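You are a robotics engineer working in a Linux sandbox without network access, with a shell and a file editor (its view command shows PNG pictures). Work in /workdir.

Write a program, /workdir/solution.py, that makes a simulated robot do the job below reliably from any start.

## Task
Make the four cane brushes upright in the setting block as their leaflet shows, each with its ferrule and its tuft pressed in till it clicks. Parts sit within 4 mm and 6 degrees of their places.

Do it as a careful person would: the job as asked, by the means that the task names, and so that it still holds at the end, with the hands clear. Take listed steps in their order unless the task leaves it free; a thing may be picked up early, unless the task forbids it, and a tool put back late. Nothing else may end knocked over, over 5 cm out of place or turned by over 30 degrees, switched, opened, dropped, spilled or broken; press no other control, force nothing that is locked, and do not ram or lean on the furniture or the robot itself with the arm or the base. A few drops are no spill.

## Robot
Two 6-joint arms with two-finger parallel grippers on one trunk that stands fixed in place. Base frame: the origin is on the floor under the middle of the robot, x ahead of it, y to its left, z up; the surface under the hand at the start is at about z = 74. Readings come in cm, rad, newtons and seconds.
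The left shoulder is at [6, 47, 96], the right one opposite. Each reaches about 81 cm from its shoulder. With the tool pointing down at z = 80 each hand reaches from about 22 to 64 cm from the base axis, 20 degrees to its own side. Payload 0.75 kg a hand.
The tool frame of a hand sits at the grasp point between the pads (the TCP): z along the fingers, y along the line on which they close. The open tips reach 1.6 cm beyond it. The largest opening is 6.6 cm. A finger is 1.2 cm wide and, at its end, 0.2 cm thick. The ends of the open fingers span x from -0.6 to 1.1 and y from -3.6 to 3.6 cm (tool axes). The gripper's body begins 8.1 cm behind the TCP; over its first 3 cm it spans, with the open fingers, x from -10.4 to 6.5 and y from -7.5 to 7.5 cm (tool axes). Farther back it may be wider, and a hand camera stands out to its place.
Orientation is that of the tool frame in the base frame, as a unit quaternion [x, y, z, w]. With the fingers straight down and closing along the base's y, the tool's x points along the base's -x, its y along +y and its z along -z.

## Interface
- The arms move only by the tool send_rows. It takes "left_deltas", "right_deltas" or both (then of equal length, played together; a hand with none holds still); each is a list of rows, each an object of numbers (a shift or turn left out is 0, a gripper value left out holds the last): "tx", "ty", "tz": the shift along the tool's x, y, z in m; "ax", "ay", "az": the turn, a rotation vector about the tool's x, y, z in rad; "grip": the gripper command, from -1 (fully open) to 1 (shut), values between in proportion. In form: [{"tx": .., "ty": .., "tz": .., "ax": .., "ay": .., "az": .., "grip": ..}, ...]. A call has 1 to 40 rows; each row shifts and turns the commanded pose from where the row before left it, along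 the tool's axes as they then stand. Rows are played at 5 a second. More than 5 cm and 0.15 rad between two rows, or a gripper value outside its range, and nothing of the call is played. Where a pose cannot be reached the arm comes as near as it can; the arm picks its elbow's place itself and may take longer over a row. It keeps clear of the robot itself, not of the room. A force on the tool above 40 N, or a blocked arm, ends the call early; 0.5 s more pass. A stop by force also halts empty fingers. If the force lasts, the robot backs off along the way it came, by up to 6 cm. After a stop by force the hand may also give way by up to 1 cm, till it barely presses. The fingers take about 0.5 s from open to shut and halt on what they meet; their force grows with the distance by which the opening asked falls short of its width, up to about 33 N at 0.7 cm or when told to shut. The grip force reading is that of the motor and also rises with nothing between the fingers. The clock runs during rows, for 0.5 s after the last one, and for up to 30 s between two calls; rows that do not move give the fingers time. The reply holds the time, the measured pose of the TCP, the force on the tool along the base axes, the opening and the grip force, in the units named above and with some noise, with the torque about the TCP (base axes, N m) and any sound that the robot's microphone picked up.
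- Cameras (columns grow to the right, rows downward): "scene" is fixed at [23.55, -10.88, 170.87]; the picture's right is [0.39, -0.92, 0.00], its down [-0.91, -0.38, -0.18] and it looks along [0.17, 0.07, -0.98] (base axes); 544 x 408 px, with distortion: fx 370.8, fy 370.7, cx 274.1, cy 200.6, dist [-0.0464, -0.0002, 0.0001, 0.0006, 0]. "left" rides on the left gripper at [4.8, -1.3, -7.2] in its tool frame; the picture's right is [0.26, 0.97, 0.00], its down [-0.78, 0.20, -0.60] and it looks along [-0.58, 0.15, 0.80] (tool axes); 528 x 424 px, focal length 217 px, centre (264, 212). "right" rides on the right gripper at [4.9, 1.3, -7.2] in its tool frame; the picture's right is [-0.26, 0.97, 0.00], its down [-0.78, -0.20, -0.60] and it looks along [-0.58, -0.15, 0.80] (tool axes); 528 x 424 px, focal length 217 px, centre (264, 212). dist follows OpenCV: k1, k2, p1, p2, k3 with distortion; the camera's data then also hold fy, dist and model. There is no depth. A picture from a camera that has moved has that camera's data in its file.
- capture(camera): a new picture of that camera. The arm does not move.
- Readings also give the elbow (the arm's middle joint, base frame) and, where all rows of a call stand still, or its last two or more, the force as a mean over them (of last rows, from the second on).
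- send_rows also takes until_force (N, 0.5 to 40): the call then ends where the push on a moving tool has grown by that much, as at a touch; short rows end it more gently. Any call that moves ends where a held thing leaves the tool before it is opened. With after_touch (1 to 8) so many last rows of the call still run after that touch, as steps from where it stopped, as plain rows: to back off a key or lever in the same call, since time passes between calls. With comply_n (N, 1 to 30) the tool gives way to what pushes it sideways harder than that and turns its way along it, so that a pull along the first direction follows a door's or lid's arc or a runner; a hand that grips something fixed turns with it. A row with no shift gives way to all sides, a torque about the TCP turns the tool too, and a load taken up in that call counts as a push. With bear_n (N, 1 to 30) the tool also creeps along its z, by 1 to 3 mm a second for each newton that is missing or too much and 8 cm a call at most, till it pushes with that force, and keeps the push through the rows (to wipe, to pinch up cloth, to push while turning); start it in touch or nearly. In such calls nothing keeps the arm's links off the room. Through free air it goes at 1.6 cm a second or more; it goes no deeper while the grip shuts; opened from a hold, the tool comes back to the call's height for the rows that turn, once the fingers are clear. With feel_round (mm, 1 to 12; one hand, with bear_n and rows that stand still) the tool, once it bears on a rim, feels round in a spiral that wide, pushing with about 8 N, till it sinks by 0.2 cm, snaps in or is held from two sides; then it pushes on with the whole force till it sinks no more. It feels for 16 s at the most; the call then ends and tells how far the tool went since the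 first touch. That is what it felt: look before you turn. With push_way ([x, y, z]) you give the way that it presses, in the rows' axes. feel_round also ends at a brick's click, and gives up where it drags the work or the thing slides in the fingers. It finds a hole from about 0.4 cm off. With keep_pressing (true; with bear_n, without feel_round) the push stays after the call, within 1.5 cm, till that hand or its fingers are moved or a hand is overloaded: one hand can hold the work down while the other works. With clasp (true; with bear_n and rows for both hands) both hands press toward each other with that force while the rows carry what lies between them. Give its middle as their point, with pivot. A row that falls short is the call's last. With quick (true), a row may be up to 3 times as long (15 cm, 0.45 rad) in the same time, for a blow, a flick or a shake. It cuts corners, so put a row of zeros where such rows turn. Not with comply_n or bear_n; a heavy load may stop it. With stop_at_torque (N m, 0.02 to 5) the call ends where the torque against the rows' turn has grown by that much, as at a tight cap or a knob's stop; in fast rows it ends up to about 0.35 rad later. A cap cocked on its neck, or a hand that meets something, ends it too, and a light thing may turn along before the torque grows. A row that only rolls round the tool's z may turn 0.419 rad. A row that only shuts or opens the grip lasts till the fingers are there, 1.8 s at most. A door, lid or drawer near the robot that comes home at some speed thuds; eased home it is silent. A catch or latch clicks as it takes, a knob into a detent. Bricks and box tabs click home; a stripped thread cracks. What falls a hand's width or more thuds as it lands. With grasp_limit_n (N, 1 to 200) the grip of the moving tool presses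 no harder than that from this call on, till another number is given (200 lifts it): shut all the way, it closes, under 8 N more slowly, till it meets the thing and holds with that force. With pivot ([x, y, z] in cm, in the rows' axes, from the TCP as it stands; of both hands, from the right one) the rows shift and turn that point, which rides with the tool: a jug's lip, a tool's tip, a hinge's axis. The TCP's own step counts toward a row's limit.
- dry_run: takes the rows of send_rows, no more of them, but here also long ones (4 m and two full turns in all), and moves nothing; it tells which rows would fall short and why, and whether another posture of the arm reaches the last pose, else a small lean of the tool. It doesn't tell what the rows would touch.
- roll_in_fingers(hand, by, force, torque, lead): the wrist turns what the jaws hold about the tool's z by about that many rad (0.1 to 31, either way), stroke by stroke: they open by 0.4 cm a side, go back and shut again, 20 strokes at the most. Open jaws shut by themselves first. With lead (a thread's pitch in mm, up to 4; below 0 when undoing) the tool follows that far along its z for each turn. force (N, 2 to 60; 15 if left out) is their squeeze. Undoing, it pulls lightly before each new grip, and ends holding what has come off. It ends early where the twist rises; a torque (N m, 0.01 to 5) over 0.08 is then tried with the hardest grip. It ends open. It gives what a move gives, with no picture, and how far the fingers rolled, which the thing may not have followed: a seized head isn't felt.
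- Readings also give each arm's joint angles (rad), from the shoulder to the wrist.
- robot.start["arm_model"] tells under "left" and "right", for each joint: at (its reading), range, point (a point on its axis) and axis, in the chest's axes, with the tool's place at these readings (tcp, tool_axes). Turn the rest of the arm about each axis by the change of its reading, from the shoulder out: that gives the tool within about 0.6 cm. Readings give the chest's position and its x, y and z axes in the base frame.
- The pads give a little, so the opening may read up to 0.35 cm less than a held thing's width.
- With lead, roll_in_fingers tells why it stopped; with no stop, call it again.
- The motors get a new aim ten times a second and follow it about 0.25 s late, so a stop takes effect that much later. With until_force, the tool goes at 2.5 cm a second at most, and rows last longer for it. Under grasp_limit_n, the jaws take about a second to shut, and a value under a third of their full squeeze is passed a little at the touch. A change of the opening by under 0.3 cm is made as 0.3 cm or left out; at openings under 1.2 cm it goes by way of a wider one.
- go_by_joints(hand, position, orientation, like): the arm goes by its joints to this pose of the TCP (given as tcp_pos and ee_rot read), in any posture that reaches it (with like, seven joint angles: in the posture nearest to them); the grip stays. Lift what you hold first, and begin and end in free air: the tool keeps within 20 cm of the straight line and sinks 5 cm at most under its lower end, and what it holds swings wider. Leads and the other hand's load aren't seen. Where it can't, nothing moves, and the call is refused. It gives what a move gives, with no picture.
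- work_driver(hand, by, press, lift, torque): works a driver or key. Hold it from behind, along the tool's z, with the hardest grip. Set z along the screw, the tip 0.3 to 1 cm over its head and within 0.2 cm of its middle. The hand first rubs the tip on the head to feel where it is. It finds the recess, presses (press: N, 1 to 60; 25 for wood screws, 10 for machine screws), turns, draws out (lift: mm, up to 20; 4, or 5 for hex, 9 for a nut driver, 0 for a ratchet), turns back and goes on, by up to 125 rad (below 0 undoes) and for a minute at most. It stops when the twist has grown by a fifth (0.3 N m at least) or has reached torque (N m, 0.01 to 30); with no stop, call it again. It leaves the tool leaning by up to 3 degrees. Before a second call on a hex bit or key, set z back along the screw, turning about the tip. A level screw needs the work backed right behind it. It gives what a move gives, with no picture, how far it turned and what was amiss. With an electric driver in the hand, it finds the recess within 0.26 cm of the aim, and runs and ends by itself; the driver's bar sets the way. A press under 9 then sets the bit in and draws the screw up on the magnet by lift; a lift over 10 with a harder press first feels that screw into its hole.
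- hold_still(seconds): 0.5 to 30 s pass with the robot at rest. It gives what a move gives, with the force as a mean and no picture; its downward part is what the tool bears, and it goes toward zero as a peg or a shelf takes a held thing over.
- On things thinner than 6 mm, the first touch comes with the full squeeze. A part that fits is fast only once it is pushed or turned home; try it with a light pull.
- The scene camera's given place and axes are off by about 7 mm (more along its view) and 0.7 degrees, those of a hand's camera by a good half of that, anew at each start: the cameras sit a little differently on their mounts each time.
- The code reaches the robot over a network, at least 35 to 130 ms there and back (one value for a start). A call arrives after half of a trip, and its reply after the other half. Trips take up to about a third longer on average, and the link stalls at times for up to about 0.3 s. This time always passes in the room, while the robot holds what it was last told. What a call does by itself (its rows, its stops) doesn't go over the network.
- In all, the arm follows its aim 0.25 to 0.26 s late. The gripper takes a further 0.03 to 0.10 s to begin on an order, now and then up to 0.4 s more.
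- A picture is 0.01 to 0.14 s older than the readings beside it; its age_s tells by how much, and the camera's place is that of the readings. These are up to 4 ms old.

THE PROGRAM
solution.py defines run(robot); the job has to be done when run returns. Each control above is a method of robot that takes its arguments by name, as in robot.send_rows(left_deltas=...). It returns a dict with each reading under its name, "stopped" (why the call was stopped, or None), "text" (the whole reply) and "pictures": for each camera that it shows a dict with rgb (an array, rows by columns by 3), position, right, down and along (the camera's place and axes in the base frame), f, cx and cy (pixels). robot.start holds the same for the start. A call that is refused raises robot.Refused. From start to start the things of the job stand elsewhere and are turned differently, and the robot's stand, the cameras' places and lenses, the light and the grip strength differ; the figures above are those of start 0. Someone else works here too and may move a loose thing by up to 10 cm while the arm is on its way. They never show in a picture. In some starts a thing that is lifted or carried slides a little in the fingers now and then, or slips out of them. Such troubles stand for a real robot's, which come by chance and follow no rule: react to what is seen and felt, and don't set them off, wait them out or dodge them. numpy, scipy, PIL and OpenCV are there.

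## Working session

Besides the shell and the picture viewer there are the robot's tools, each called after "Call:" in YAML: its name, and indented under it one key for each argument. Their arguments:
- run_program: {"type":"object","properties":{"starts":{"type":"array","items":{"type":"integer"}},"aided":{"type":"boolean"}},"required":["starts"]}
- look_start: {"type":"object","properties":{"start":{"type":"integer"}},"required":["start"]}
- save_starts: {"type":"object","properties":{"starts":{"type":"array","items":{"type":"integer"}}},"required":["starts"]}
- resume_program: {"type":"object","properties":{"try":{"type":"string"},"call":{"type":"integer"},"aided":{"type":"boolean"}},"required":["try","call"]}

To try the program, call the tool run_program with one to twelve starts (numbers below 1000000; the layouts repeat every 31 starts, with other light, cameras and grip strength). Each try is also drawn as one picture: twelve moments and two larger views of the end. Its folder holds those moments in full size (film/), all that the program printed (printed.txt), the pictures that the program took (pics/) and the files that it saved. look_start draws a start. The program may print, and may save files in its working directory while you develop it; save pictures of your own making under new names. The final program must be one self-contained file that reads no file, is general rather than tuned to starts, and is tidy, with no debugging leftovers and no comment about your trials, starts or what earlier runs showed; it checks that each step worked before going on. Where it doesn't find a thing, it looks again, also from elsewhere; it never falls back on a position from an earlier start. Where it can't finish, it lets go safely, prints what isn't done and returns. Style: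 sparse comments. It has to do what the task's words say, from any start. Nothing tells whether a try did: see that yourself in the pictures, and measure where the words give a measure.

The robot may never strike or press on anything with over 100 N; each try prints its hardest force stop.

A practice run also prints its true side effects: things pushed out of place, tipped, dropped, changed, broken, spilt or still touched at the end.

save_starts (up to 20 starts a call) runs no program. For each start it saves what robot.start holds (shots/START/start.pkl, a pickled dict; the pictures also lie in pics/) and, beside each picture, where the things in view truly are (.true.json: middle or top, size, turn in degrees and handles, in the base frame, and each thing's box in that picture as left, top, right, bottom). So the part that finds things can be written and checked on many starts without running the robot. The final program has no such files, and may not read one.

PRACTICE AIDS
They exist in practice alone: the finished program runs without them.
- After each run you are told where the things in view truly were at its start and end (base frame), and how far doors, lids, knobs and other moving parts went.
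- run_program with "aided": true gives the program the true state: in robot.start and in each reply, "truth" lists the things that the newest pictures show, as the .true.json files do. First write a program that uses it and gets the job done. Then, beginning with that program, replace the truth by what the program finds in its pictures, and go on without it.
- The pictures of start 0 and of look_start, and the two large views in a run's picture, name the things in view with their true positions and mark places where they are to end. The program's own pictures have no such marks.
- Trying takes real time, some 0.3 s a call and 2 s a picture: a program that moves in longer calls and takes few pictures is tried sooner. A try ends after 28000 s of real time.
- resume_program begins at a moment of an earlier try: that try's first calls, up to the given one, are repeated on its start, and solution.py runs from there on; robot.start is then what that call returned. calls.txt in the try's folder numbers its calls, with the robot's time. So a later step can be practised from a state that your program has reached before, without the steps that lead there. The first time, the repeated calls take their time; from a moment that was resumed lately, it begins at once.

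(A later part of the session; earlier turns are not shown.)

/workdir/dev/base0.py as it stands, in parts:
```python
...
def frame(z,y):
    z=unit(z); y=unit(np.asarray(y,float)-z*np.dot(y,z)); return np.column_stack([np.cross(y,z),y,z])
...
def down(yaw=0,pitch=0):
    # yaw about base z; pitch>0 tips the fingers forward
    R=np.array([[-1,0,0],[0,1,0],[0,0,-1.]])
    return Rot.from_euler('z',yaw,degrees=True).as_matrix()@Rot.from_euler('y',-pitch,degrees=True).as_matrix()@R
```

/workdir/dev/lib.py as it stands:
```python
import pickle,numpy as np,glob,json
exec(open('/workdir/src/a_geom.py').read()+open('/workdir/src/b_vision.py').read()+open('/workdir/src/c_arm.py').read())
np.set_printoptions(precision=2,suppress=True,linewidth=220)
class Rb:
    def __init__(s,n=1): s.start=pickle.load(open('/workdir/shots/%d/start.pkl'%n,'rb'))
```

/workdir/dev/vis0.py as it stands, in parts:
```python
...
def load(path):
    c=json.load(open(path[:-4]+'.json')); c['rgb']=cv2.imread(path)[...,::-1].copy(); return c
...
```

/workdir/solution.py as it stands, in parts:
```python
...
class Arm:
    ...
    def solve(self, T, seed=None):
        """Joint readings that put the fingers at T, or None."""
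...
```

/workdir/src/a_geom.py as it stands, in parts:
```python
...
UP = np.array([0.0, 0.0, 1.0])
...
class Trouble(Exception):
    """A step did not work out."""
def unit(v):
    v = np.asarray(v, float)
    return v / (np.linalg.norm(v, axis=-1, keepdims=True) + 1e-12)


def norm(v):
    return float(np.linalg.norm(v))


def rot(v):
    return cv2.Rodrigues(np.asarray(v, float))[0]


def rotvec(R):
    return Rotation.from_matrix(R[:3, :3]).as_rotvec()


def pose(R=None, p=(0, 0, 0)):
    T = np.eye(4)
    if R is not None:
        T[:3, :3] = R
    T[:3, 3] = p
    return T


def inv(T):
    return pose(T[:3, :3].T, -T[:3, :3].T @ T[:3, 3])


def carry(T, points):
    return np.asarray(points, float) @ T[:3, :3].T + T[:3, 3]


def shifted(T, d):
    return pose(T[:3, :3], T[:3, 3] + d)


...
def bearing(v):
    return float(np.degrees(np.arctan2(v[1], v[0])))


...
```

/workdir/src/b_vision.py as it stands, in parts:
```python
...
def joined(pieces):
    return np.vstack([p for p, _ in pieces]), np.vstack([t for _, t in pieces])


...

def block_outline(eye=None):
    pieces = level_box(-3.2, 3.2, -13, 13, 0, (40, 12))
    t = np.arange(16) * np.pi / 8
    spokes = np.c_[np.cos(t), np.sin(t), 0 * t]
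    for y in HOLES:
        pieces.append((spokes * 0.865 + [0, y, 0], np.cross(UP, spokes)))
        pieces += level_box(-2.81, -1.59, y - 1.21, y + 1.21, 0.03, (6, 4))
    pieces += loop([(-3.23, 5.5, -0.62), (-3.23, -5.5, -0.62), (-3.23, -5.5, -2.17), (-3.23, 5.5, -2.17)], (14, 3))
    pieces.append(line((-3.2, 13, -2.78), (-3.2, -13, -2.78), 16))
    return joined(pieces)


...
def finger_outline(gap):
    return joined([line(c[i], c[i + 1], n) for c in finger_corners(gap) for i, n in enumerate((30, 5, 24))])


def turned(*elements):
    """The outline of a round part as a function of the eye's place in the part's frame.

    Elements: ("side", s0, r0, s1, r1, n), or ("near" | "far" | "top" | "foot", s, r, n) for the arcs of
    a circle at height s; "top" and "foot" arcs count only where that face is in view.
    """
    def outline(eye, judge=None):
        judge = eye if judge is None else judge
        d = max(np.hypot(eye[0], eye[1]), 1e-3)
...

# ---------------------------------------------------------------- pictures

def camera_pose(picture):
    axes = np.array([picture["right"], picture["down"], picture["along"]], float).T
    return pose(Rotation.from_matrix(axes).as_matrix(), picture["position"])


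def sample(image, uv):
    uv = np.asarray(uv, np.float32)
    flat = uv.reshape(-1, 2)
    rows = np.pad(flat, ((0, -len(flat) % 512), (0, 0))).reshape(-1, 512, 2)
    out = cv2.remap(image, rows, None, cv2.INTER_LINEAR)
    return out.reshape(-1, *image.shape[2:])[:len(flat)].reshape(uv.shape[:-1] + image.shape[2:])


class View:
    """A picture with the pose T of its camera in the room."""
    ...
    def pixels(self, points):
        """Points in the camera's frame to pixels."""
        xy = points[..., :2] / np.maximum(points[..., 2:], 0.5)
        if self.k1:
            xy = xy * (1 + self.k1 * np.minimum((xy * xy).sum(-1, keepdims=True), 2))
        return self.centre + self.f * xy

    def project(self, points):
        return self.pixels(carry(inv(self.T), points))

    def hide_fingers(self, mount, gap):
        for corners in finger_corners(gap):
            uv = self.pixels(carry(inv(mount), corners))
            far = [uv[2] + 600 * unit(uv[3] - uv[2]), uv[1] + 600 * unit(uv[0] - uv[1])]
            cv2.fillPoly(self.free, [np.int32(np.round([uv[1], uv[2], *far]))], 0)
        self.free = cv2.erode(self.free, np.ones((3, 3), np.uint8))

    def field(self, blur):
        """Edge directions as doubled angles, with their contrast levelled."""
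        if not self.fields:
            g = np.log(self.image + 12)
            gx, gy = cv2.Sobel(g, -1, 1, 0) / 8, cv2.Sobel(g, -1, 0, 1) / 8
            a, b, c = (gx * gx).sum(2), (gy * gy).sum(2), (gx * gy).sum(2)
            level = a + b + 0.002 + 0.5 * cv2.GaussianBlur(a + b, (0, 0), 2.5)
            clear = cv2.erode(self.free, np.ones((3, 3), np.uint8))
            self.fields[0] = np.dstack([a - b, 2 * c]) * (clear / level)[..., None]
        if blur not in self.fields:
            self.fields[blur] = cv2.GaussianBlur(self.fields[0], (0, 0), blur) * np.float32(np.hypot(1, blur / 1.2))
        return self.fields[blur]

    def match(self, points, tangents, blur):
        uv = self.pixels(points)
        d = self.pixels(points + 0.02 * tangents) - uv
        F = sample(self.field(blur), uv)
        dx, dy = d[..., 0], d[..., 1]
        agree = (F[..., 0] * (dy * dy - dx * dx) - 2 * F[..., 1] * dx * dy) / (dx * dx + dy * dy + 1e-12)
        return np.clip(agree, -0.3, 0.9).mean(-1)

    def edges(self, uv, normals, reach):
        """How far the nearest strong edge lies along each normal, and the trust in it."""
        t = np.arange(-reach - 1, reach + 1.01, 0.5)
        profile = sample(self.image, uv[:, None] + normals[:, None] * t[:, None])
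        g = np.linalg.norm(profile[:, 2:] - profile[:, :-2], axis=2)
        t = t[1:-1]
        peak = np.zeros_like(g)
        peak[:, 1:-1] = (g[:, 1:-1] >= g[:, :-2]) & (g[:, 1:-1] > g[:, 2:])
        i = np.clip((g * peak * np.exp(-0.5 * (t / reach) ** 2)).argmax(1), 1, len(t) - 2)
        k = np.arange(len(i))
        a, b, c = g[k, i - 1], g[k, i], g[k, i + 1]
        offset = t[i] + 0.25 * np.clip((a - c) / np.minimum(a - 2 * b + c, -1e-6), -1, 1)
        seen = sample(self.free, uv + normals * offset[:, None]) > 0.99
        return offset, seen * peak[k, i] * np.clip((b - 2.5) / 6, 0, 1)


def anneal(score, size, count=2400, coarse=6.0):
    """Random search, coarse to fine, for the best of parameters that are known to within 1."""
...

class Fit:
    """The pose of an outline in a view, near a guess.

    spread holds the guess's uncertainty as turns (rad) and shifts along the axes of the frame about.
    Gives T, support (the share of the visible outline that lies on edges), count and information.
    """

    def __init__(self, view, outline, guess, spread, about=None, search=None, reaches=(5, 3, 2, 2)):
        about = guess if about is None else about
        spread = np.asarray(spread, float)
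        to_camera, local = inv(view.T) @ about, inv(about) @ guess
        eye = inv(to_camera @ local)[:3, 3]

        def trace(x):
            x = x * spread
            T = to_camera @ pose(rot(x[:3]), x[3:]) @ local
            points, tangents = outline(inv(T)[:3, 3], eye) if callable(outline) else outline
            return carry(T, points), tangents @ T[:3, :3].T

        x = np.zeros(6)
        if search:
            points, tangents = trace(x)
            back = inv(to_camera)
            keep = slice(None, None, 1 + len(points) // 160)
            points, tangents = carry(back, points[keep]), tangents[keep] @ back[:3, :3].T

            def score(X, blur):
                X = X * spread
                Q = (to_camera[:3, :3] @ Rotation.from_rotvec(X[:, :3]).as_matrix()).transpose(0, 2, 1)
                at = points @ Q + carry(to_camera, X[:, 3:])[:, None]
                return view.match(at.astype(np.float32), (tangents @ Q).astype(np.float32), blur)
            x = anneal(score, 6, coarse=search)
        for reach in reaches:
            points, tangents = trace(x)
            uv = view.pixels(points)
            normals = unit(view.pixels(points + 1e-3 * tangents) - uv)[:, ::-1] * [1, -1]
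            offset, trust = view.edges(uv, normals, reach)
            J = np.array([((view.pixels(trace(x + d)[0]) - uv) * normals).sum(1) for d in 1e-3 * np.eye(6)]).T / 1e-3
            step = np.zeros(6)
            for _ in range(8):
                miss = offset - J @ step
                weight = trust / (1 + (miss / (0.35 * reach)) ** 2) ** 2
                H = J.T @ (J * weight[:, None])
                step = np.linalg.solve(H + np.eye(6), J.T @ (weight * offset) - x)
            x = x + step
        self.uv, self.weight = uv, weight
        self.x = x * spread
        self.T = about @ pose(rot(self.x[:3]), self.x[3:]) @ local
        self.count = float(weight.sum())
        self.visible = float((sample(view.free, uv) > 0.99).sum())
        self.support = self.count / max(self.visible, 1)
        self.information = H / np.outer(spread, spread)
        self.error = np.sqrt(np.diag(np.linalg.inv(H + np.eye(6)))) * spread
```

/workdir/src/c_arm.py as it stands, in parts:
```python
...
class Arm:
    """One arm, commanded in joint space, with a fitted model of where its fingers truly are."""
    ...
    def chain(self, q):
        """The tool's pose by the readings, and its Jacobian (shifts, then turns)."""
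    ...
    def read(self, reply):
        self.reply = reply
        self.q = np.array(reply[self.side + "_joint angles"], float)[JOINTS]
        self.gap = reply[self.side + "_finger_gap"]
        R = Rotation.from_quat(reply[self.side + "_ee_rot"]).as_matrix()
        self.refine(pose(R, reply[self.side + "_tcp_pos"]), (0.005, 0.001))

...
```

```bash
cd /workdir && cut -c1-150 runs/013_start1/dbg.txt | head -30; python3 - <<'E'
exec(open('/workdir/dev/lib.py').read())
A=Arm(Rb(),'right'); D=pickle.load(open('/workdir/runs/013_start1/D.pkl','rb')); tip=np.array([.7,0,1.65])
for g in range(3):
    X=[];Y=[]
    for q,c,F,_ in D[22*g:22*g+22]:
        at,J=A.chain(q); J[:3]+=np.cross(J[3:].T,carry(at,tip)-at[:3,3]).T
        X.append(c-q); Y.append(-np.array(F)@J[:3]/100)
    X=np.array(X);Y=np.array(Y)
    print(q,[ '%.0f (r %.2f)'%(1/np.polyfit(Y[:,j],X[:,j],1)[0],np.corrcoef(X[:,j],Y[:,j])[0,1]) for j in range(6)])
    Fc=np.array([d[3] for d in D[22*g:22*g+22]]); Fm=np.array([d[2] for d in D[22*g:22*g+22]]); print(np.linalg.lstsq(np.c_[Fc,np.ones(22)],Fm,rcond=None)[0].T)
E
```

```text
  14.3 #13 10 [ 0.7   1.05  0.95 -0.    0.43  0.  ] [59.66 -2.03 76.92]
  16.1 #14 [0. 0. 6.] [-12.6, -8.73, 16.64] [-4. 24. -5. -9.  9.  7.] [59.69 -2.01 76.91]
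  17.9 #15 [ 0.  0. 12.] [-3.64, -2.89, 22.17] [-6. 42.  6.  8. 22. -7.] [59.7  -2.01 76.89]
  19.6 #16 [ 1.1  -1.84  4.66] [-11.97, -10.45, 15.7] [ 2. 17. -3. -0. -1.  4.] [59.69 -2.   76.9 ]
  22.0 #17 [-3.87  2.51 18.6 ] [-16.74, -10.7, 28.36] [-22.  59.  23.   2.  25.  -9.] [59.7  -2.01 76.89]
  23.6 #18 [ 0.85  1.84 12.7 ] [-2.32, -0.44, 24.54] [-9. 43. 17.  5. 21. -4.] [59.7  -2.01 76.88]
  25.4 #19 [3.48 2.53 4.04] [-3.14, -2.12, 16.38] [-5. 19.  3.  5. 11. -4.] [59.7  -2.   76.89]
  27.4 #20 [ 2.86 -3.73 15.67] [-11.99, -12.5, 26.01] [12. 52. 16.  6. 24.  0.] [59.7  -2.02 76.9 ]
  29.1 #21 [-2.59  2.91 12.66] [-17.01, -10.62, 24.38] [-18.  40.  18.  -9.  10.  -0.] [59.72 -2.03 76.89]
  31.1 #22 [-1.6  -0.62  4.45] [-5.21, -3.55, 14.75] [-7. 12.  1. -3. -4.  6.] [59.81 -1.95 76.92]
  33.1 #23 [-3.01  1.36 14.36] [1.33, 2.62, 22.83] [-17.  46.   9.   6.  34.  -8.] [59.84 -1.97 76.91]
  34.9 #24 [ 0.92 -0.93 19.96] [-10.42, -7.99, 27.22] [ 1. 65. 24. -4. 45.  5.] [59.82 -1.97 76.93]
  36.4 #25 [ 3.85  1.48 14.41] [9.05, 8.21, 22.01] [ 1. 50. 20. -4. 42.  5.] [59.82 -1.97 76.93]
  38.4 #26 [ 1.51 -0.89  6.16] [-2.15, -2.84, 15.94] [ 1. 18. 10.  3.  1.  0.] [59.82 -1.96 76.92]
  40.0 #27 [1.77 0.2  8.96] [-5.93, -4.0, 19.0] [-0. 29. 14. -8. 14.  7.] [59.82 -1.96 76.93]
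  42.2 #28 [-0.11  3.12 18.94] [-11.8, -6.61, 26.49] [-14.  61.  32.  -1.  38.  -4.] [59.81 -1.97 76.92]
  44.3 #29 [-1.14  0.57  9.15] [-4.18, -1.97, 20.15] [ -8.  23.  24. -11.  -6.  15.] [59.83 -1.93 76.91]
  45.7 #30 [ 0.75 -1.3  10.27] [-2.66, -2.78, 21.42] [ 1. 30. 17. -4.  9. 12.] [59.83 -1.94 76.91]
  47.3 #31 [ 3.12 -2.18 13.97] [-9.23, -9.35, 24.55] [ 9. 43. 26.  0. 20.  2.] [59.82 -1.95 76.92]
  49.1 #32 [-3.33  2.66 16.59] [-0.62, 3.01, 26.29] [-19.  49.  29. -12.  20.   1.] [59.84 -1.95 76.9 ]
  51.2 #33 [-2.09  3.01  4.94] [-8.17, -4.29, 17.12] [-19.  13.  11.   2.  -5.  -8.] [59.83 -1.94 76.91]
  53.0 #34 [-1.31 -2.8  11.21] [-8.01, -6.64, 22.76] [-1. 31. 14.  5.  6. -3.] [59.83 -1.94 76.9 ]
  54.6 #35 [ 2.37 -2.15  4.83] [-3.71, -3.87, 15.6] [ 6. 14.  7. 11. -1. -7.] [59.82 -1.94 76.93]
  68.6 #48 10 [ 0.5   1.07  0.83  0.54  0.85 -1.01] [59.99 -8.09 77.19]
  70.2 #49 [0. 0. 6.] [-8.45, -5.09, 16.69] [  1.  19.   6. -11.  -5.  -1.] [60.   -8.08 77.18]
  71.7 #50 [ 0.  0. 12.] [-10.49, -6.32, 22.71] [  0.  39.  10. -21.   6.   1.] [60.   -8.09 77.18]
  73.5 #51 [-0.76 -2.41  5.45] [-10.06, -8.29, 17.2] [  6.  12.  11.  -2. -17.  -3.] [60.   -8.08 77.17]
  75.5 #52 [ 0.64 -1.61 14.75] [7.16, 2.02, 24.71] [  7.  43.  21. -22.   3.   4.] [60.   -8.09 77.18]
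  77.3 #53 [-2.4   3.54  9.84] [-8.16, -4.23, 23.17] [-15.  29.  15. -20. -10.  -2.] [60.01 -8.07 77.15]
  79.1 #54 [-3.16  1.03 18.83] [-8.77, -4.73, 31.65] [-10.  54.  26. -27.  -5.  -1.] [60.   -8.08 77.15]
[ 0.7   1.05  0.93 -0.01  0.45  0.01] ['103 (r 0.92)', '217 (r 0.87)', '457 (r 0.57)', '36 (r 0.54)', '185 (r 0.48)', '8 (r 0.16)']
[[ 1.    0.74 -0.12 -5.44]
 [ 0.54  1.16 -0.08 -4.  ]
 [-0.12 -0.02  0.81 12.38]]
[ 0.51  1.07  0.84  0.54  0.84 -1.02] ['224 (r 0.45)', '221 (r 0.87)', '416 (r 0.48)', '51 (r 0.94)', '-867 (r -0.14)', '257 (r 0.07)']
[[ 0.29  0.64 -0.49 -1.42]
 [ 0.07  0.77 -0.21 -2.28]
 [-0.21  0.2   0.97 11.37]]
[ 0.62  0.99  0.95 -0.32  0.88  0.77] ['136 (r 0.89)', '230 (r 0.90)', '839 (r 0.38)', '38 (r 0.89)', '363 (r 0.41)', '27 (r 0.57)']
[[ 0.38  0.94 -0.01 -3.36]
 [-0.11  1.14 -0.02 -1.73]
 [-0.11 -0.24  0.91 11.29]]
```

```bash
cd /workdir && python3 - <<'E'
exec(open('/workdir/dev/lib.py').read())
A=Arm(Rb(),'right'); D=pickle.load(open('/workdir/runs/013_start1/D.pkl','rb')); tip=np.array([.7,0,1.65])
for g in range(3):
    d=D[22*g:22*g+22]
    Fc=np.c_[np.array([x[3] for x in d]),np.ones(22)]
    lag=np.linalg.lstsq(Fc,np.array([x[1]-x[0] for x in d]),rcond=None)[0]
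    dq=np.linalg.lstsq(Fc,np.array([x[0] for x in d]),rcond=None)[0]
    Fm=np.linalg.lstsq(Fc,np.array([x[2] for x in d]),rcond=None)[0]
    at,J=A.chain(d[0][0]); J[:3]+=np.cross(J[3:].T,carry(at,tip)-at[:3,3]).T
    print('lag/N',lag[2]*1000,'dq/N',dq[2]*1000,'tau/N',-J[2]/100,'kp(pure z)',-J[2]/100*Fm[2,2]/lag[2],'kp(meas)',-Fm[2]@J[:3]/100/lag[2])
    print('  waist',-Fm[1]@J[:3,0]/100/lag[1,0])
E
```

```text
lag/N [ 0.02  3.23  1.54 -0.04  2.64 -0.1 ] dq/N [-0.02  0.02 -0.07  0.05  0.1   0.09] tau/N [-0.    0.7   0.41 -0.    0.14 -0.  ] kp(pure z) [ -0.   175.85 216.37  15.25  42.02   0.69] kp(meas) [-522.89  167.48  189.76   51.96   32.99    1.83]
  waist 104.56355489740027
lag/N [-0.03  3.01  1.49 -1.3   1.02  0.16] dq/N [ 0.03  0.06 -0.17 -0.21  0.17 -0.17] tau/N [-0.    0.66  0.37 -0.08  0.06 -0.  ] kp(pure z) [  0.   213.24 241.17  56.43  56.81  -0.78] kp(meas) [2831.58  179.95  140.89   51.5   -48.23  -17.8 ]
  waist 59.494464283314585
lag/N [-0.03  2.99  1.06  1.14  1.38 -0.09] dq/N [ 0.03 -0.05  0.18 -0.24 -0.21  0.09] tau/N [-0.    0.63  0.35  0.05  0.06  0.  ] kp(pure z) [  0.   191.85 297.11  36.41  38.69  -0.43] kp(meas) [-375.79  190.59  291.46   38.33   35.32   -2.28]
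  waist 108.92209369806928
```

```bash
cd /workdir && mkdir -p old && cp -r src old/src1 && python3 - <<'E'
import re
s=open('src/b_vision.py').read()
head,tail=s.split('def turned(*elements):')
tail=tail[tail.index('# ---------------------------------------------------------------- pictures'):]
tail=tail[:tail.index('class Fit:')]
turned='''def hand_points(gap):
    """Points all over the fingers, the gripper's body and the wrist, in the tool's frame."""
    def slab(xs, ys, z, step):
        grid = [np.linspace(a, b, int(abs(b - a) / step) + 2) for a, b in (xs, ys)]
        return np.array([(x, y, z) for x in grid[0] for y in grid[1]])
    finger = np.vstack([slab((-0.07 - 0.355 * d, 0.92 + 0.2 * d), (gap / 2 + 0.09 * d, gap / 2 + 0.2 + 0.42 * d), 1.65 - d, 1)
                        for d in (0, 0.7, 1.5, 2.5, 3.5, 5, 6.5, 8, 9.7)])
    body = [slab((-10.4, 6.5), (-7.5, 7.5), z, 1.5) for z in (-8.1, -11.1)]
    wrist = [slab((-5, 6.5), (-5, 5), z, 2) for z in (-14, -17, -20, -23)]
    return np.vstack([finger, finger * [1, -1, 1], *body, *wrist])


def turned(sides, steps, ends):
    """The outline of a round part as a function of the eye's place in the part's frame.

    sides: (s0, r0, s1, r1, points); steps: (s, r, points), circles round the part;
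    ends: (s, outward, r, bore, rounding, points). The eye called judge decides which arcs show.
    """
    def outline(eye, judge):
        d = max(np.hypot(eye[0], eye[1]), 1e-3)
        e = np.array([eye[0], eye[1], 0]) / d
        f = np.array([-e[1], e[0], 0])

        def arc(s, r, n, far=False, swell=0.0):
            t = ((np.arange(n)[:, None] + 0.5) / n * 2 - 1) * 1.3 + np.pi * far
            spokes, tangents = e * np.cos(t) + f * np.sin(t), f * np.cos(t) - e * np.sin(t)
            points = UP * s + r * spokes
            across = unit(np.cross(tangents, points - eye))
            return points + swell * across, tangents

        pieces = [arc(*step) for step in steps]
        for s0, r0, s1, r1, n in sides:
            w = np.arccos(np.clip((r0 + (r1 - r0) / (s1 - s0) * (eye[2] - s0)) / d, -1, 1))
            for u in (e * np.cos(w) + f * np.sin(w), e * np.cos(w) - f * np.sin(w)):
                pieces.append(line(UP * s0 + u * r0, UP * s1 + u * r1, n))
        for s, outward, r, bore, rounding, n in ends:
            s -= outward * rounding
            slope = outward * (judge[2] - s) / max(np.hypot(judge[0], judge[1]), 1e-3)
            if slope <= 0:
                pieces.append(arc(s, r - rounding, n, swell=-outward * rounding))
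            else:
                pieces.append(arc(s, r - rounding, n, far=True, swell=outward * rounding))
            if bore and slope > 0.3:
                pieces.append(arc(s, bore + rounding, n, swell=-outward * rounding))
        return joined(pieces)
    return outline


CANE_OUTLINE = turned(
    [(0.3, 0.82, 2.7, 0.82, 14), (3.0, 0.95, 7.6, 0.95, 10), (7.95, 0.82, 8.35, 0.82, 2), (8.75, 0.7, 10.0, 0.7, 10)],
    [(2.82, 0.9, 6), (7.82, 0.88, 6)], [(0, -1, 0.82, 0, 0.2, 10), (10.2, 1, 0.7, 0.4, 0.1, 8)])
FERRULE_OUTLINE = turned(
    [(0.15, 0.95, 1.65, 0.95, 10)], [], [(0, -1, 0.95, 0.72, 0.09, 12), (1.8, 1, 0.95, 0.72, 0.09, 12)])
TUFT_OUTLINE = turned(
    [(0.2, 0.38, 1.3, 0.38, 8), (1.5, 0.7, 3.0, 0.7, 10), (3.4, 0.64, 7.0, 1.2, 10)],
    [(1.42, 0.66, 8)], [(0, -1, 0.38, 0, 0.1, 5)])


'''
fit='''class Fit:
    """The pose of an outline in one or more views, near a guess.

    spread holds the guess's uncertainty as turns (rad) and shifts along the axes of the frame about.
    Gives T, count (the points that lie on edges), support (their share of those in sight) and information.
    """

    def __init__(self, views, outline, guess, spread, about=None, search=None, reaches=(5, 3, 2, 2)):
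        about = guess if about is None else about
        spread = np.asarray(spread, float)
        local = inv(about) @ guess

        def moved(x):
            return about @ pose(rot(x[:3] * spread[:3]), x[3:] * spread[3:]) @ local

        def trace(view, x):
            T, eye = moved(x), view.T[:3, 3]
            points, tangents = outline(carry(inv(T), eye), carry(inv(guess), eye))
            T = inv(view.T) @ T
            return carry(T, points), tangents @ T[:3, :3].T

        x = np.zeros(6)
        if search:
            traces = []
            for view in views:
                back = inv(about) @ view.T
                points, tangents = (a[::1 + len(a) // 160] for a in trace(view, x))
                traces.append((view, inv(back), carry(back, points), tangents @ back[:3, :3].T))

            def score(X, blur):
                turns, total = Rotation.from_rotvec(X[:, :3] * spread[:3]).as_matrix(), 0
                for view, T, points, tangents in traces:
                    Q = (T[:3, :3] @ turns).transpose(0, 2, 1)
                    at = points @ Q + carry(T, X[:, 3:] * spread[3:])[:, None]
                    total += view.match(at.astype(np.float32), (tangents @ Q).astype(np.float32), blur)
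                return total
            x = anneal(score, 6, coarse=search)
        for reach in reaches:
            rows, self.traces = [], []
            for view in views:
                points, tangents = trace(view, x)
                uv = view.pixels(points)
                normals = unit(view.pixels(points + 1e-3 * tangents) - uv)[:, ::-1] * [1, -1]
                J = [((view.pixels(trace(view, x + d)[0]) - uv) * normals).sum(1) / 1e-3 for d in 1e-3 * np.eye(6)]
                rows.append(np.c_[np.array(J).T, np.array(view.edges(uv, normals, reach)).T, view.shows(uv)])
                self.traces.append(uv)
            rows = np.vstack(rows)
            J, (offset, trust, in_sight) = rows[:, :6], rows[:, 6:].T
            step = np.zeros(6)
            for _ in range(8):
                weight = trust / (1 + ((offset - J @ step) / (0.35 * reach)) ** 2) ** 2
                H = J.T @ (J * weight[:, None])
                step = np.linalg.solve(4 * H + np.eye(6), 4 * J.T @ (weight * offset) - x)
            x = x + step
        self.T, self.x, self.weight = moved(x), x, weight
        self.count = float(weight.sum())
        self.support = self.count / max(in_sight.sum(), 1)
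        self.information = H / np.outer(spread, spread)


'''
head=head.replace('def block_outline(eye=None):','def block_outline(*eyes):')
tail=tail.replace('''    def field(self, blur):''','''    def hide(self, points):
        cv2.fillConvexPoly(self.free, cv2.convexHull(np.int32(np.round(self.project(points)))), 0)
        self.fields = {}

    def shows(self, uv):
        return sample(self.free, uv) > 0.99

    def field(self, blur):''').replace("seen = sample(self.free, uv + normals * offset[:, None]) > 0.99","seen = self.shows(uv + normals * offset[:, None])")
open('src/b_vision.py','w').write(head+turned+tail+fit)
E
cat > src/c_arm.py <<'E'
# ---------------------------------------------------------------- arms

JOINTS = [0, 1, 3, 4, 5, 6]
ROW_KEYS = ("tx", "ty", "tz", "ax", "ay", "az")
WIDEST = 6.6
STIFFNESS = np.array([105, 195, 255, 45, 45, 15.0]) * 100
# Joint offsets, sag of three joints, turn and shift of the tool, shift of the arm's foot.
ERROR_SPREAD = np.array([0.02, 0.012, 0.012, 0.04, 0.04, 0.04, 0.006, 0.008, 0.008,
                         0.006, 0.006, 0.006, 0.1, 0.1, 0.1, 1.2, 1.2, 0.15])


class Arm:
    """One arm, commanded in joint space, with a fitted model of where its fingers truly are."""

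    def __init__(self, robot, side):
        self.robot, self.side = robot, side
        start = robot.start
        model = start["arm_model"][side]
        chest = np.array(start["chest position"], float)
        self.zero = np.array(model["at"])[JOINTS]
        self.pivots = np.array(model["point"])[JOINTS] + chest
        self.axes = unit(np.array(model["axis"])[JOINTS])
        self.limits = np.array(model["range"])[JOINTS]
        self.tool = pose(Rotation.from_matrix(np.array(model["tool_axes"]).T).as_matrix(), model["tcp"] + chest)
        shoulder, elbow, wrist = self.pivots[[1, 2, 4]]
        self.links = norm(elbow - shoulder), norm(wrist - elbow), norm(self.tool[:3, 3] - wrist)
        self.stretched = self.zero[2] - np.arccos(unit(elbow - shoulder) @ unit(wrist - elbow))
        T, J = self.chain(np.zeros(6))
        self.senses = np.sign([J[5, 0], *(J[3:, 3:] * T[:3, [2, 1, 2]]).sum(0)])
        self.errors = np.zeros(len(ERROR_SPREAD))
        self.sightings = []
        self.read(start)
        self.command = self.q.copy()
        self.grip = 1 - 2 * min(self.gap / WIDEST, 1)
        self.given_mount = inv(self.chain(self.q)[0]) @ camera_pose(start["pictures"][side])
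        self.mount = self.given_mount
        self.part = self.held = None

    def chain(self, q):
        """The tool's pose by the readings, and its Jacobian (shifts, then turns)."""
        R, t, pivots, axes = np.eye(3), np.zeros(3), np.empty((6, 3)), np.empty((6, 3))
        for i in range(6):
            pivots[i], axes[i] = R @ self.pivots[i] + t, R @ self.axes[i]
            R = R @ rot(self.axes[i] * (q[i] - self.zero[i]))
            t = pivots[i] - R @ self.pivots[i]
        T = pose(R, t) @ self.tool
        return T, np.vstack([np.cross(axes, T[:3, 3] - pivots).T, axes.T])

    def true(self, q, errors=None):
        e = self.errors if errors is None else errors
        bent = q + e[:6]
        bent[[1, 2, 4]] += e[6:9] * self.chain(q)[1][2, [1, 2, 4]] / [50, 40, 20]
        T, J = self.chain(bent)
        return shifted(T @ pose(rot(e[9:12]), e[12:15]), e[15:18]), J

    @property
    def T(self):
        return self.true(self.q)[0]

    def radial(self, point):
        return bearing(np.asarray(point, float) - self.pivots[0])

    def unchain(self, T, near):
        """The inverse of chain with the elbow up and the wrist as it is in near, or None."""
        upper, fore, hand = self.links
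        v = carry(T, [0, 0, -hand]) - self.pivots[1]
        d = norm(v)
        if not 12 < d < upper + fore:
            return None
        bend = np.arccos((d * d - upper ** 2 - fore ** 2) / (2 * upper * fore))
        slope = np.arccos(v[2] / d) - np.arctan2(fore * np.sin(bend), upper + fore * np.cos(bend))
        arm = [self.senses[0] * np.arctan2(v[1], v[0]), slope - self.stretched, bend + self.stretched]
        R = self.chain(np.r_[arm, 0, 0, 0])[0][:3, :3].T @ T[:3, :3]
        options = []
        for side in (1, -1):
            roll = np.arctan2(side * R[1, 2], side * R[0, 2])
            tip = side * np.arccos(np.clip(R[2, 2], -1, 1))
            rest = (rot(UP * roll) @ rot([0, tip, 0])).T @ R
            options.append(np.r_[arm, self.senses[1:] * [roll, tip, np.arctan2(rest[1, 0], rest[0, 0])]])
        return min(options, key=lambda q: norm(q - near))

    def posture(self, T, near=np.array([0, 0, 0, 0, 1.0, 0])):
        """Joint readings that put the fingers at T, or None."""
        plain = shifted(T @ inv(pose(rot(self.errors[9:12]), self.errors[12:15])), -self.errors[15:18])
        bent = self.unchain(plain, near)
        if bent is None:
            return None
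        q = bent - self.errors[:6]
        q[[1, 2, 4]] -= self.errors[6:9] * self.chain(q)[1][2, [1, 2, 4]] / [50, 40, 20]
        inside = (q > self.limits[:, 0] + 0.03).all() and (q < self.limits[:, 1] - 0.03).all()
        return q if inside and q[2] > self.stretched + 0.15 else None

    def refine(self, T, weights):
        at, J = self.chain(self.q)
        miss = np.r_[T[:3, 3] - at[:3, 3], rotvec(T @ inv(at))]
        W = np.repeat(weights, 3) ** -2.0
        self.q = self.q + np.linalg.solve(J.T @ (J * W[:, None]) + np.eye(6) / 0.001 ** 2, J.T @ (W * miss))

    def read(self, reply):
        self.reply = reply
        self.q = np.array(reply[self.side + "_joint angles"], float)[JOINTS]
        self.gap = reply[self.side + "_finger_gap"]
        R = Rotation.from_quat(reply[self.side + "_ee_rot"]).as_matrix()
        self.refine(pose(R, reply[self.side + "_tcp_pos"]), (0.005, 0.001))

    def look(self):
        picture = self.robot.capture(camera=self.side)["pictures"][self.side]
        self.refine(camera_pose(picture) @ inv(self.given_mount), (0.005, 0.0003))
        view = View(picture, self.T @ self.mount)
        view.hide_fingers(self.mount, self.gap)
        return view

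    def calibrate_mount(self):
        """Finds how the camera sits, from the fingers in its picture."""
        picture = self.robot.capture(camera=self.side)["pictures"][self.side]
        edges = finger_outline(self.gap)
        fit = Fit([View(picture, self.given_mount)], lambda *eyes: edges, np.eye(4),
                  [0.003] * 3 + [0.45, 0.3, 0.45], about=self.given_mount, search=8)
        if fit.support > 0.6:
            self.mount = inv(fit.T) @ self.given_mount
        return fit.support > 0.6

    def learn(self, seen, landmark, information):
        """Refits the error model to one more sighting of a landmark; seen is its pose in the camera."""
        noise = np.linalg.inv(information + 1e-6 * np.eye(6)) + np.diag([0.0012] * 3 + [0.015] * 3) ** 2
        self.sightings = self.sightings[:5] + self.sightings[5:][-14:] + [
            (self.q.copy(), seen, landmark, np.linalg.cholesky(np.linalg.inv(noise)).T)]

        def misses(x):
            out = []
            for q, seen, landmark, scale in self.sightings:
                D = inv(landmark) @ self.true(q, x * ERROR_SPREAD)[0] @ self.mount @ seen
                out.append(scale @ np.r_[cv2.Rodrigues(D[:3, :3])[0].ravel(), D[:3, 3]])
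            return np.array(out)
        x = self.errors / ERROR_SPREAD
        miss = misses(x)
        J = np.stack([(misses(x + d) - miss) / 1e-3 for d in 1e-3 * np.eye(len(x))], -1)
        step, weight = np.zeros(len(x)), np.ones(len(miss))
        for _ in range(4):
            H = np.einsum("k,kia,kib->ab", weight, J, J) + np.eye(len(x))
            step = -np.linalg.solve(H, np.einsum("k,kia,ki->a", weight, J, miss) + x)
            weight = 1 / (1 + ((miss + J @ step) ** 2).sum(1) / 20)
        self.errors = (x + step) * ERROR_SPREAD

    # ---- motion

    def anchor(self, T):
        """Goes to T by the robot's own planner, after which the commanded pose is known."""
        q = self.posture(T)
        T = self.chain(q)[0]
        self.read(self.robot.go_by_joints(
            hand=self.side, position=T[:3, 3].tolist(), like=np.insert(q, 2, 0).tolist(),
            orientation=Rotation.from_matrix(T[:3, :3]).as_quat().tolist()))
        self.command = q

    def play(self, commands, speed=1.0, rest=0, **options):
        """Takes the joints' command through these values; gives the robot's words."""
        rows, last = [], self.command
        at = self.chain(last)[0]
        for command in commands:
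            J = self.chain((last + command) / 2)[1] @ (command - last)
            parts = max(norm(J[:3]) / 3, norm(J[3:]) / 0.11, np.abs(command - last).max() / 0.12) / speed
            for share in np.linspace(0, 1, int(parts) + 2)[1:]:
                to = self.chain(last + (command - last) * share)[0]
                step = inv(at) @ to
                rows.append(dict(zip(ROW_KEYS, np.r_[step[:3, 3] / 100, rotvec(step)].tolist()), grip=self.grip))
                at = to
            last = command
        rows += [{"grip": self.grip}] * rest
        self.command, heard = np.array(last), ""
        for i in range(0, len(rows), 40):
            reply = self.robot.send_rows(**{self.side + "_deltas": rows[i:i + 40]}, **options)
            self.read(reply)
            heard += reply["text"]
            if reply["stopped"]:
                self.command = self.q.copy()
                raise Trouble(f"the {self.side} arm {reply['stopped']}")
        if np.abs(self.command - self.q)[3:].max() > 0.5:
            same = self.unchain(at, self.q)
            self.command = self.q.copy() if same is None else same
        return heard

    def lead(self, way, q):
        """How far the command has to lead each joint for it to move that way against its friction."""
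        load = abs(self.chain(q)[1][2, 1]) / 65
        low = np.array([-4.5, -38 * load, -18, -3, -10, -5]) / 1000
        high = np.array([4.5, -10 * load, 5, 3, 1, 5]) / 1000
        return (low + high) / 2 + (high - low) / 2 * np.clip(way / 0.002, -1, 1)

    def follow(self, path, speed=1.0, rest=0):
        """Passes through these joint readings in free air."""
        commands, last = [], self.q
        for q in path:
            commands.append(q + self.lead(q - last, q))
            last = q
        self.play(commands, speed, rest)

    def line(self, start, T, step=2.5):
        """Joint readings on the straight way from the readings start to the pose T, or None."""
        at, path = self.true(start)[0], [start]
        turn, shift = rotvec(inv(at) @ T), T[:3, 3] - at[:3, 3]
        for share in np.linspace(0, 1, int(max(norm(shift), 25 * norm(turn)) / step) + 2)[1:]:
            q = self.posture(pose(at[:3, :3] @ rot(turn * share), at[:3, 3] + shift * share), path[-1])
            if q is None or np.abs(q - path[-1]).max() > 0.7:
                return None
            path.append(q)
        return path[1:]

    def straight(self, T, speed=1.0, rest=0):
        path = self.line(self.q, T)
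        if path is None:
            raise Trouble(f"out of the {self.side} arm's reach")
        self.follow(path, speed, rest)

    def glide(self, shift, speed=0.14, rest=1):
        """Shifts the command without turning it."""
        at, path = self.chain(self.command)[0], [self.command]
        for share in np.linspace(0, 1, int(norm(shift) / 1.6) + 2)[1:]:
            path.append(self.unchain(shifted(at, shift * share), path[-1]))
            if path[-1] is None:
                raise Trouble(f"out of the {self.side} arm's reach")
        return self.play(path[1:], speed, rest)

    def bearing_down(self, point):
        """What the joints' command needs on top for each newton with which a point of the tool is to push down."""
        at, J = self.true(self.q)
        return -(J[2] + np.cross(J[3:].T, at[:3, :3] @ point)[:, 2]) / STIFFNESS

    def jaws(self, gap):
        self.grip = float(np.clip(1 - 2 * gap / WIDEST, -1, 1))
        self.play([], rest=3)


E
python3 - <<'E'
exec(open('/workdir/dev/lib.py').read())
import time
rng=np.random.default_rng(0)
for side in ('left','right'):
  for n in (1,21):
    A=Arm(Rb(n),side); print(A.links,A.stretched,A.senses); A.errors=rng.normal(size=18)*ERROR_SPREAD; E=[];t=time.time()
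    for k in range(200):
        q=np.array([rng.uniform(-.3,1),rng.uniform(0,1.1),rng.uniform(.6,2.2),rng.uniform(-2,2),rng.uniform(-1.5,1.5),rng.uniform(-2,2)])
        T=A.true(q)[0]; r=A.posture(T,q); D=inv(T)@A.true(r)[0]; E.append([norm(D[:3,3]),norm(rotvec(D)),np.abs(r-q).max()])
    print(np.max(E,0)*1000,np.median(E,0)*1000,(time.time()-t)/200)
E
```

```text
(30.584131506387433, 30.00300984901348, 19.97486921108621) 0.19609742063546942 [-1. -1.  1. -1.]
[ 34.82   2.25 168.4 ] [19.67  0.94  1.49] 0.0011811101436614991
(30.584625222487198, 29.99554966990937, 19.974128266334926) 0.19632528549352224 [-1. -1.  1. -1.]
[ 40.03   2.36 167.66] [20.68  1.03  1.38] 0.001189218759536743
(30.589236669129225, 30.00467296938928, 19.974999374217763) 0.19554182944977727 [1. 1. 1. 1.]
[ 48.2    2.37 173.93] [27.99  1.11  1.68] 0.001177924871444702
(30.587634756548276, 30.00546950140924, 19.96743598963071) 0.19577355913311134 [1. 1. 1. 1.]
[39.63  2.33 54.81] [21.32  1.05  1.34] 0.0011559593677520751
```

```bash
cd /workdir; ls; ls src dev runs; wc -l src/*.py dev/*.py; cat src/a_geom.py
```

```text
dev
old
pics
runs
shots
solution.py
src
start0
v
dev:
base0.py
blk.py
blk2.py
cal.pkl
cal.py
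cal2.py
conv007.py
core1.py
dbg.py
exp1.py
exp2.py
exp3.py
fing.py
fing2.py
geo.py
kin.py
lags.py
leaf.py
lib.py
mont.py
mount.pkl
offline.py
quant.py
rect.py
show.py
vis0.py

runs:
003_start1
004_start1
005_start6
006_start1
006_start10
006_start4
007_start1
008_start1
009_start1
010_start1
011_start1
012_start1
013_start1
off

src:
a_geom.py
b_vision.py
c_arm.py
   85 src/a_geom.py
  260 src/b_vision.py
  233 src/c_arm.py
   43 dev/base0.py
   35 dev/blk.py
   38 dev/blk2.py
   15 dev/cal.py
   26 dev/cal2.py
    9 dev/conv007.py
   65 dev/core1.py
   68 dev/dbg.py
   80 dev/exp1.py
   63 dev/exp2.py
   17 dev/exp3.py
   26 dev/fing.py
   49 dev/fing2.py
   19 dev/geo.py
   28 dev/kin.py
    5 dev/lags.py
   10 dev/leaf.py
    5 dev/lib.py
   19 dev/mont.py
   13 dev/offline.py
   44 dev/quant.py
   21 dev/rect.py
   17 dev/show.py
  107 dev/vis0.py
 1400 total
import itertools

import cv2
import numpy as np
from scipy.spatial.transform import Rotation

# Lengths are in cm. Poses are 4 x 4 matrices. A part's axis points from its foot to its top.
UP = np.array([0.0, 0.0, 1.0])
TABLE = 74.0
BLOCK_TOP = TABLE + 2.8
HOLES = (9.0, 3.0, -3.0, -9.0)


class Trouble(Exception):
    """A step did not work out."""


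def unit(v):
    v = np.asarray(v, float)
    return v / (np.linalg.norm(v, axis=-1, keepdims=True) + 1e-12)


def norm(v):
    return float(np.linalg.norm(v))


def rot(v):
    return cv2.Rodrigues(np.asarray(v, float))[0]


def rotvec(R):
    return Rotation.from_matrix(R[:3, :3]).as_rotvec()


def pose(R=None, p=(0, 0, 0)):
    T = np.eye(4)
    if R is not None:
        T[:3, :3] = R
    T[:3, 3] = p
    return T


def inv(T):
    return pose(T[:3, :3].T, -T[:3, :3].T @ T[:3, 3])


def carry(T, points):
    return np.asarray(points, float) @ T[:3, :3].T + T[:3, 3]


def shifted(T, d):
    return pose(T[:3, :3], T[:3, 3] + d)


def heading(yaw):
    return np.array([np.cos(np.radians(yaw)), np.sin(np.radians(yaw)), 0.0])


def bearing(v):
    return float(np.degrees(np.arctan2(v[1], v[0])))


def pointing(yaw, pitch):
    """Tool axes with level jaws, the fingers tipped by pitch from straight down toward yaw."""
    return rot(UP * np.radians(yaw)) @ rot([0, -np.radians(pitch), 0]) @ np.diag([-1.0, 1.0, -1.0])


def turn_onto(a, b):
    n = np.cross(a, b)
    return rot(unit(n) * np.arctan2(norm(n), a @ b))


def upright(foot, axis=UP):
    return pose(turn_onto(UP, unit(axis)), foot)


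def lean(T):
    return float(np.degrees(np.arccos(np.clip(T[2, 2], -1, 1))))


def placing(R, point, at):
    """The tool pose with axes R that has this point of the tool at the given place."""
    return pose(R, at - R @ point)
```

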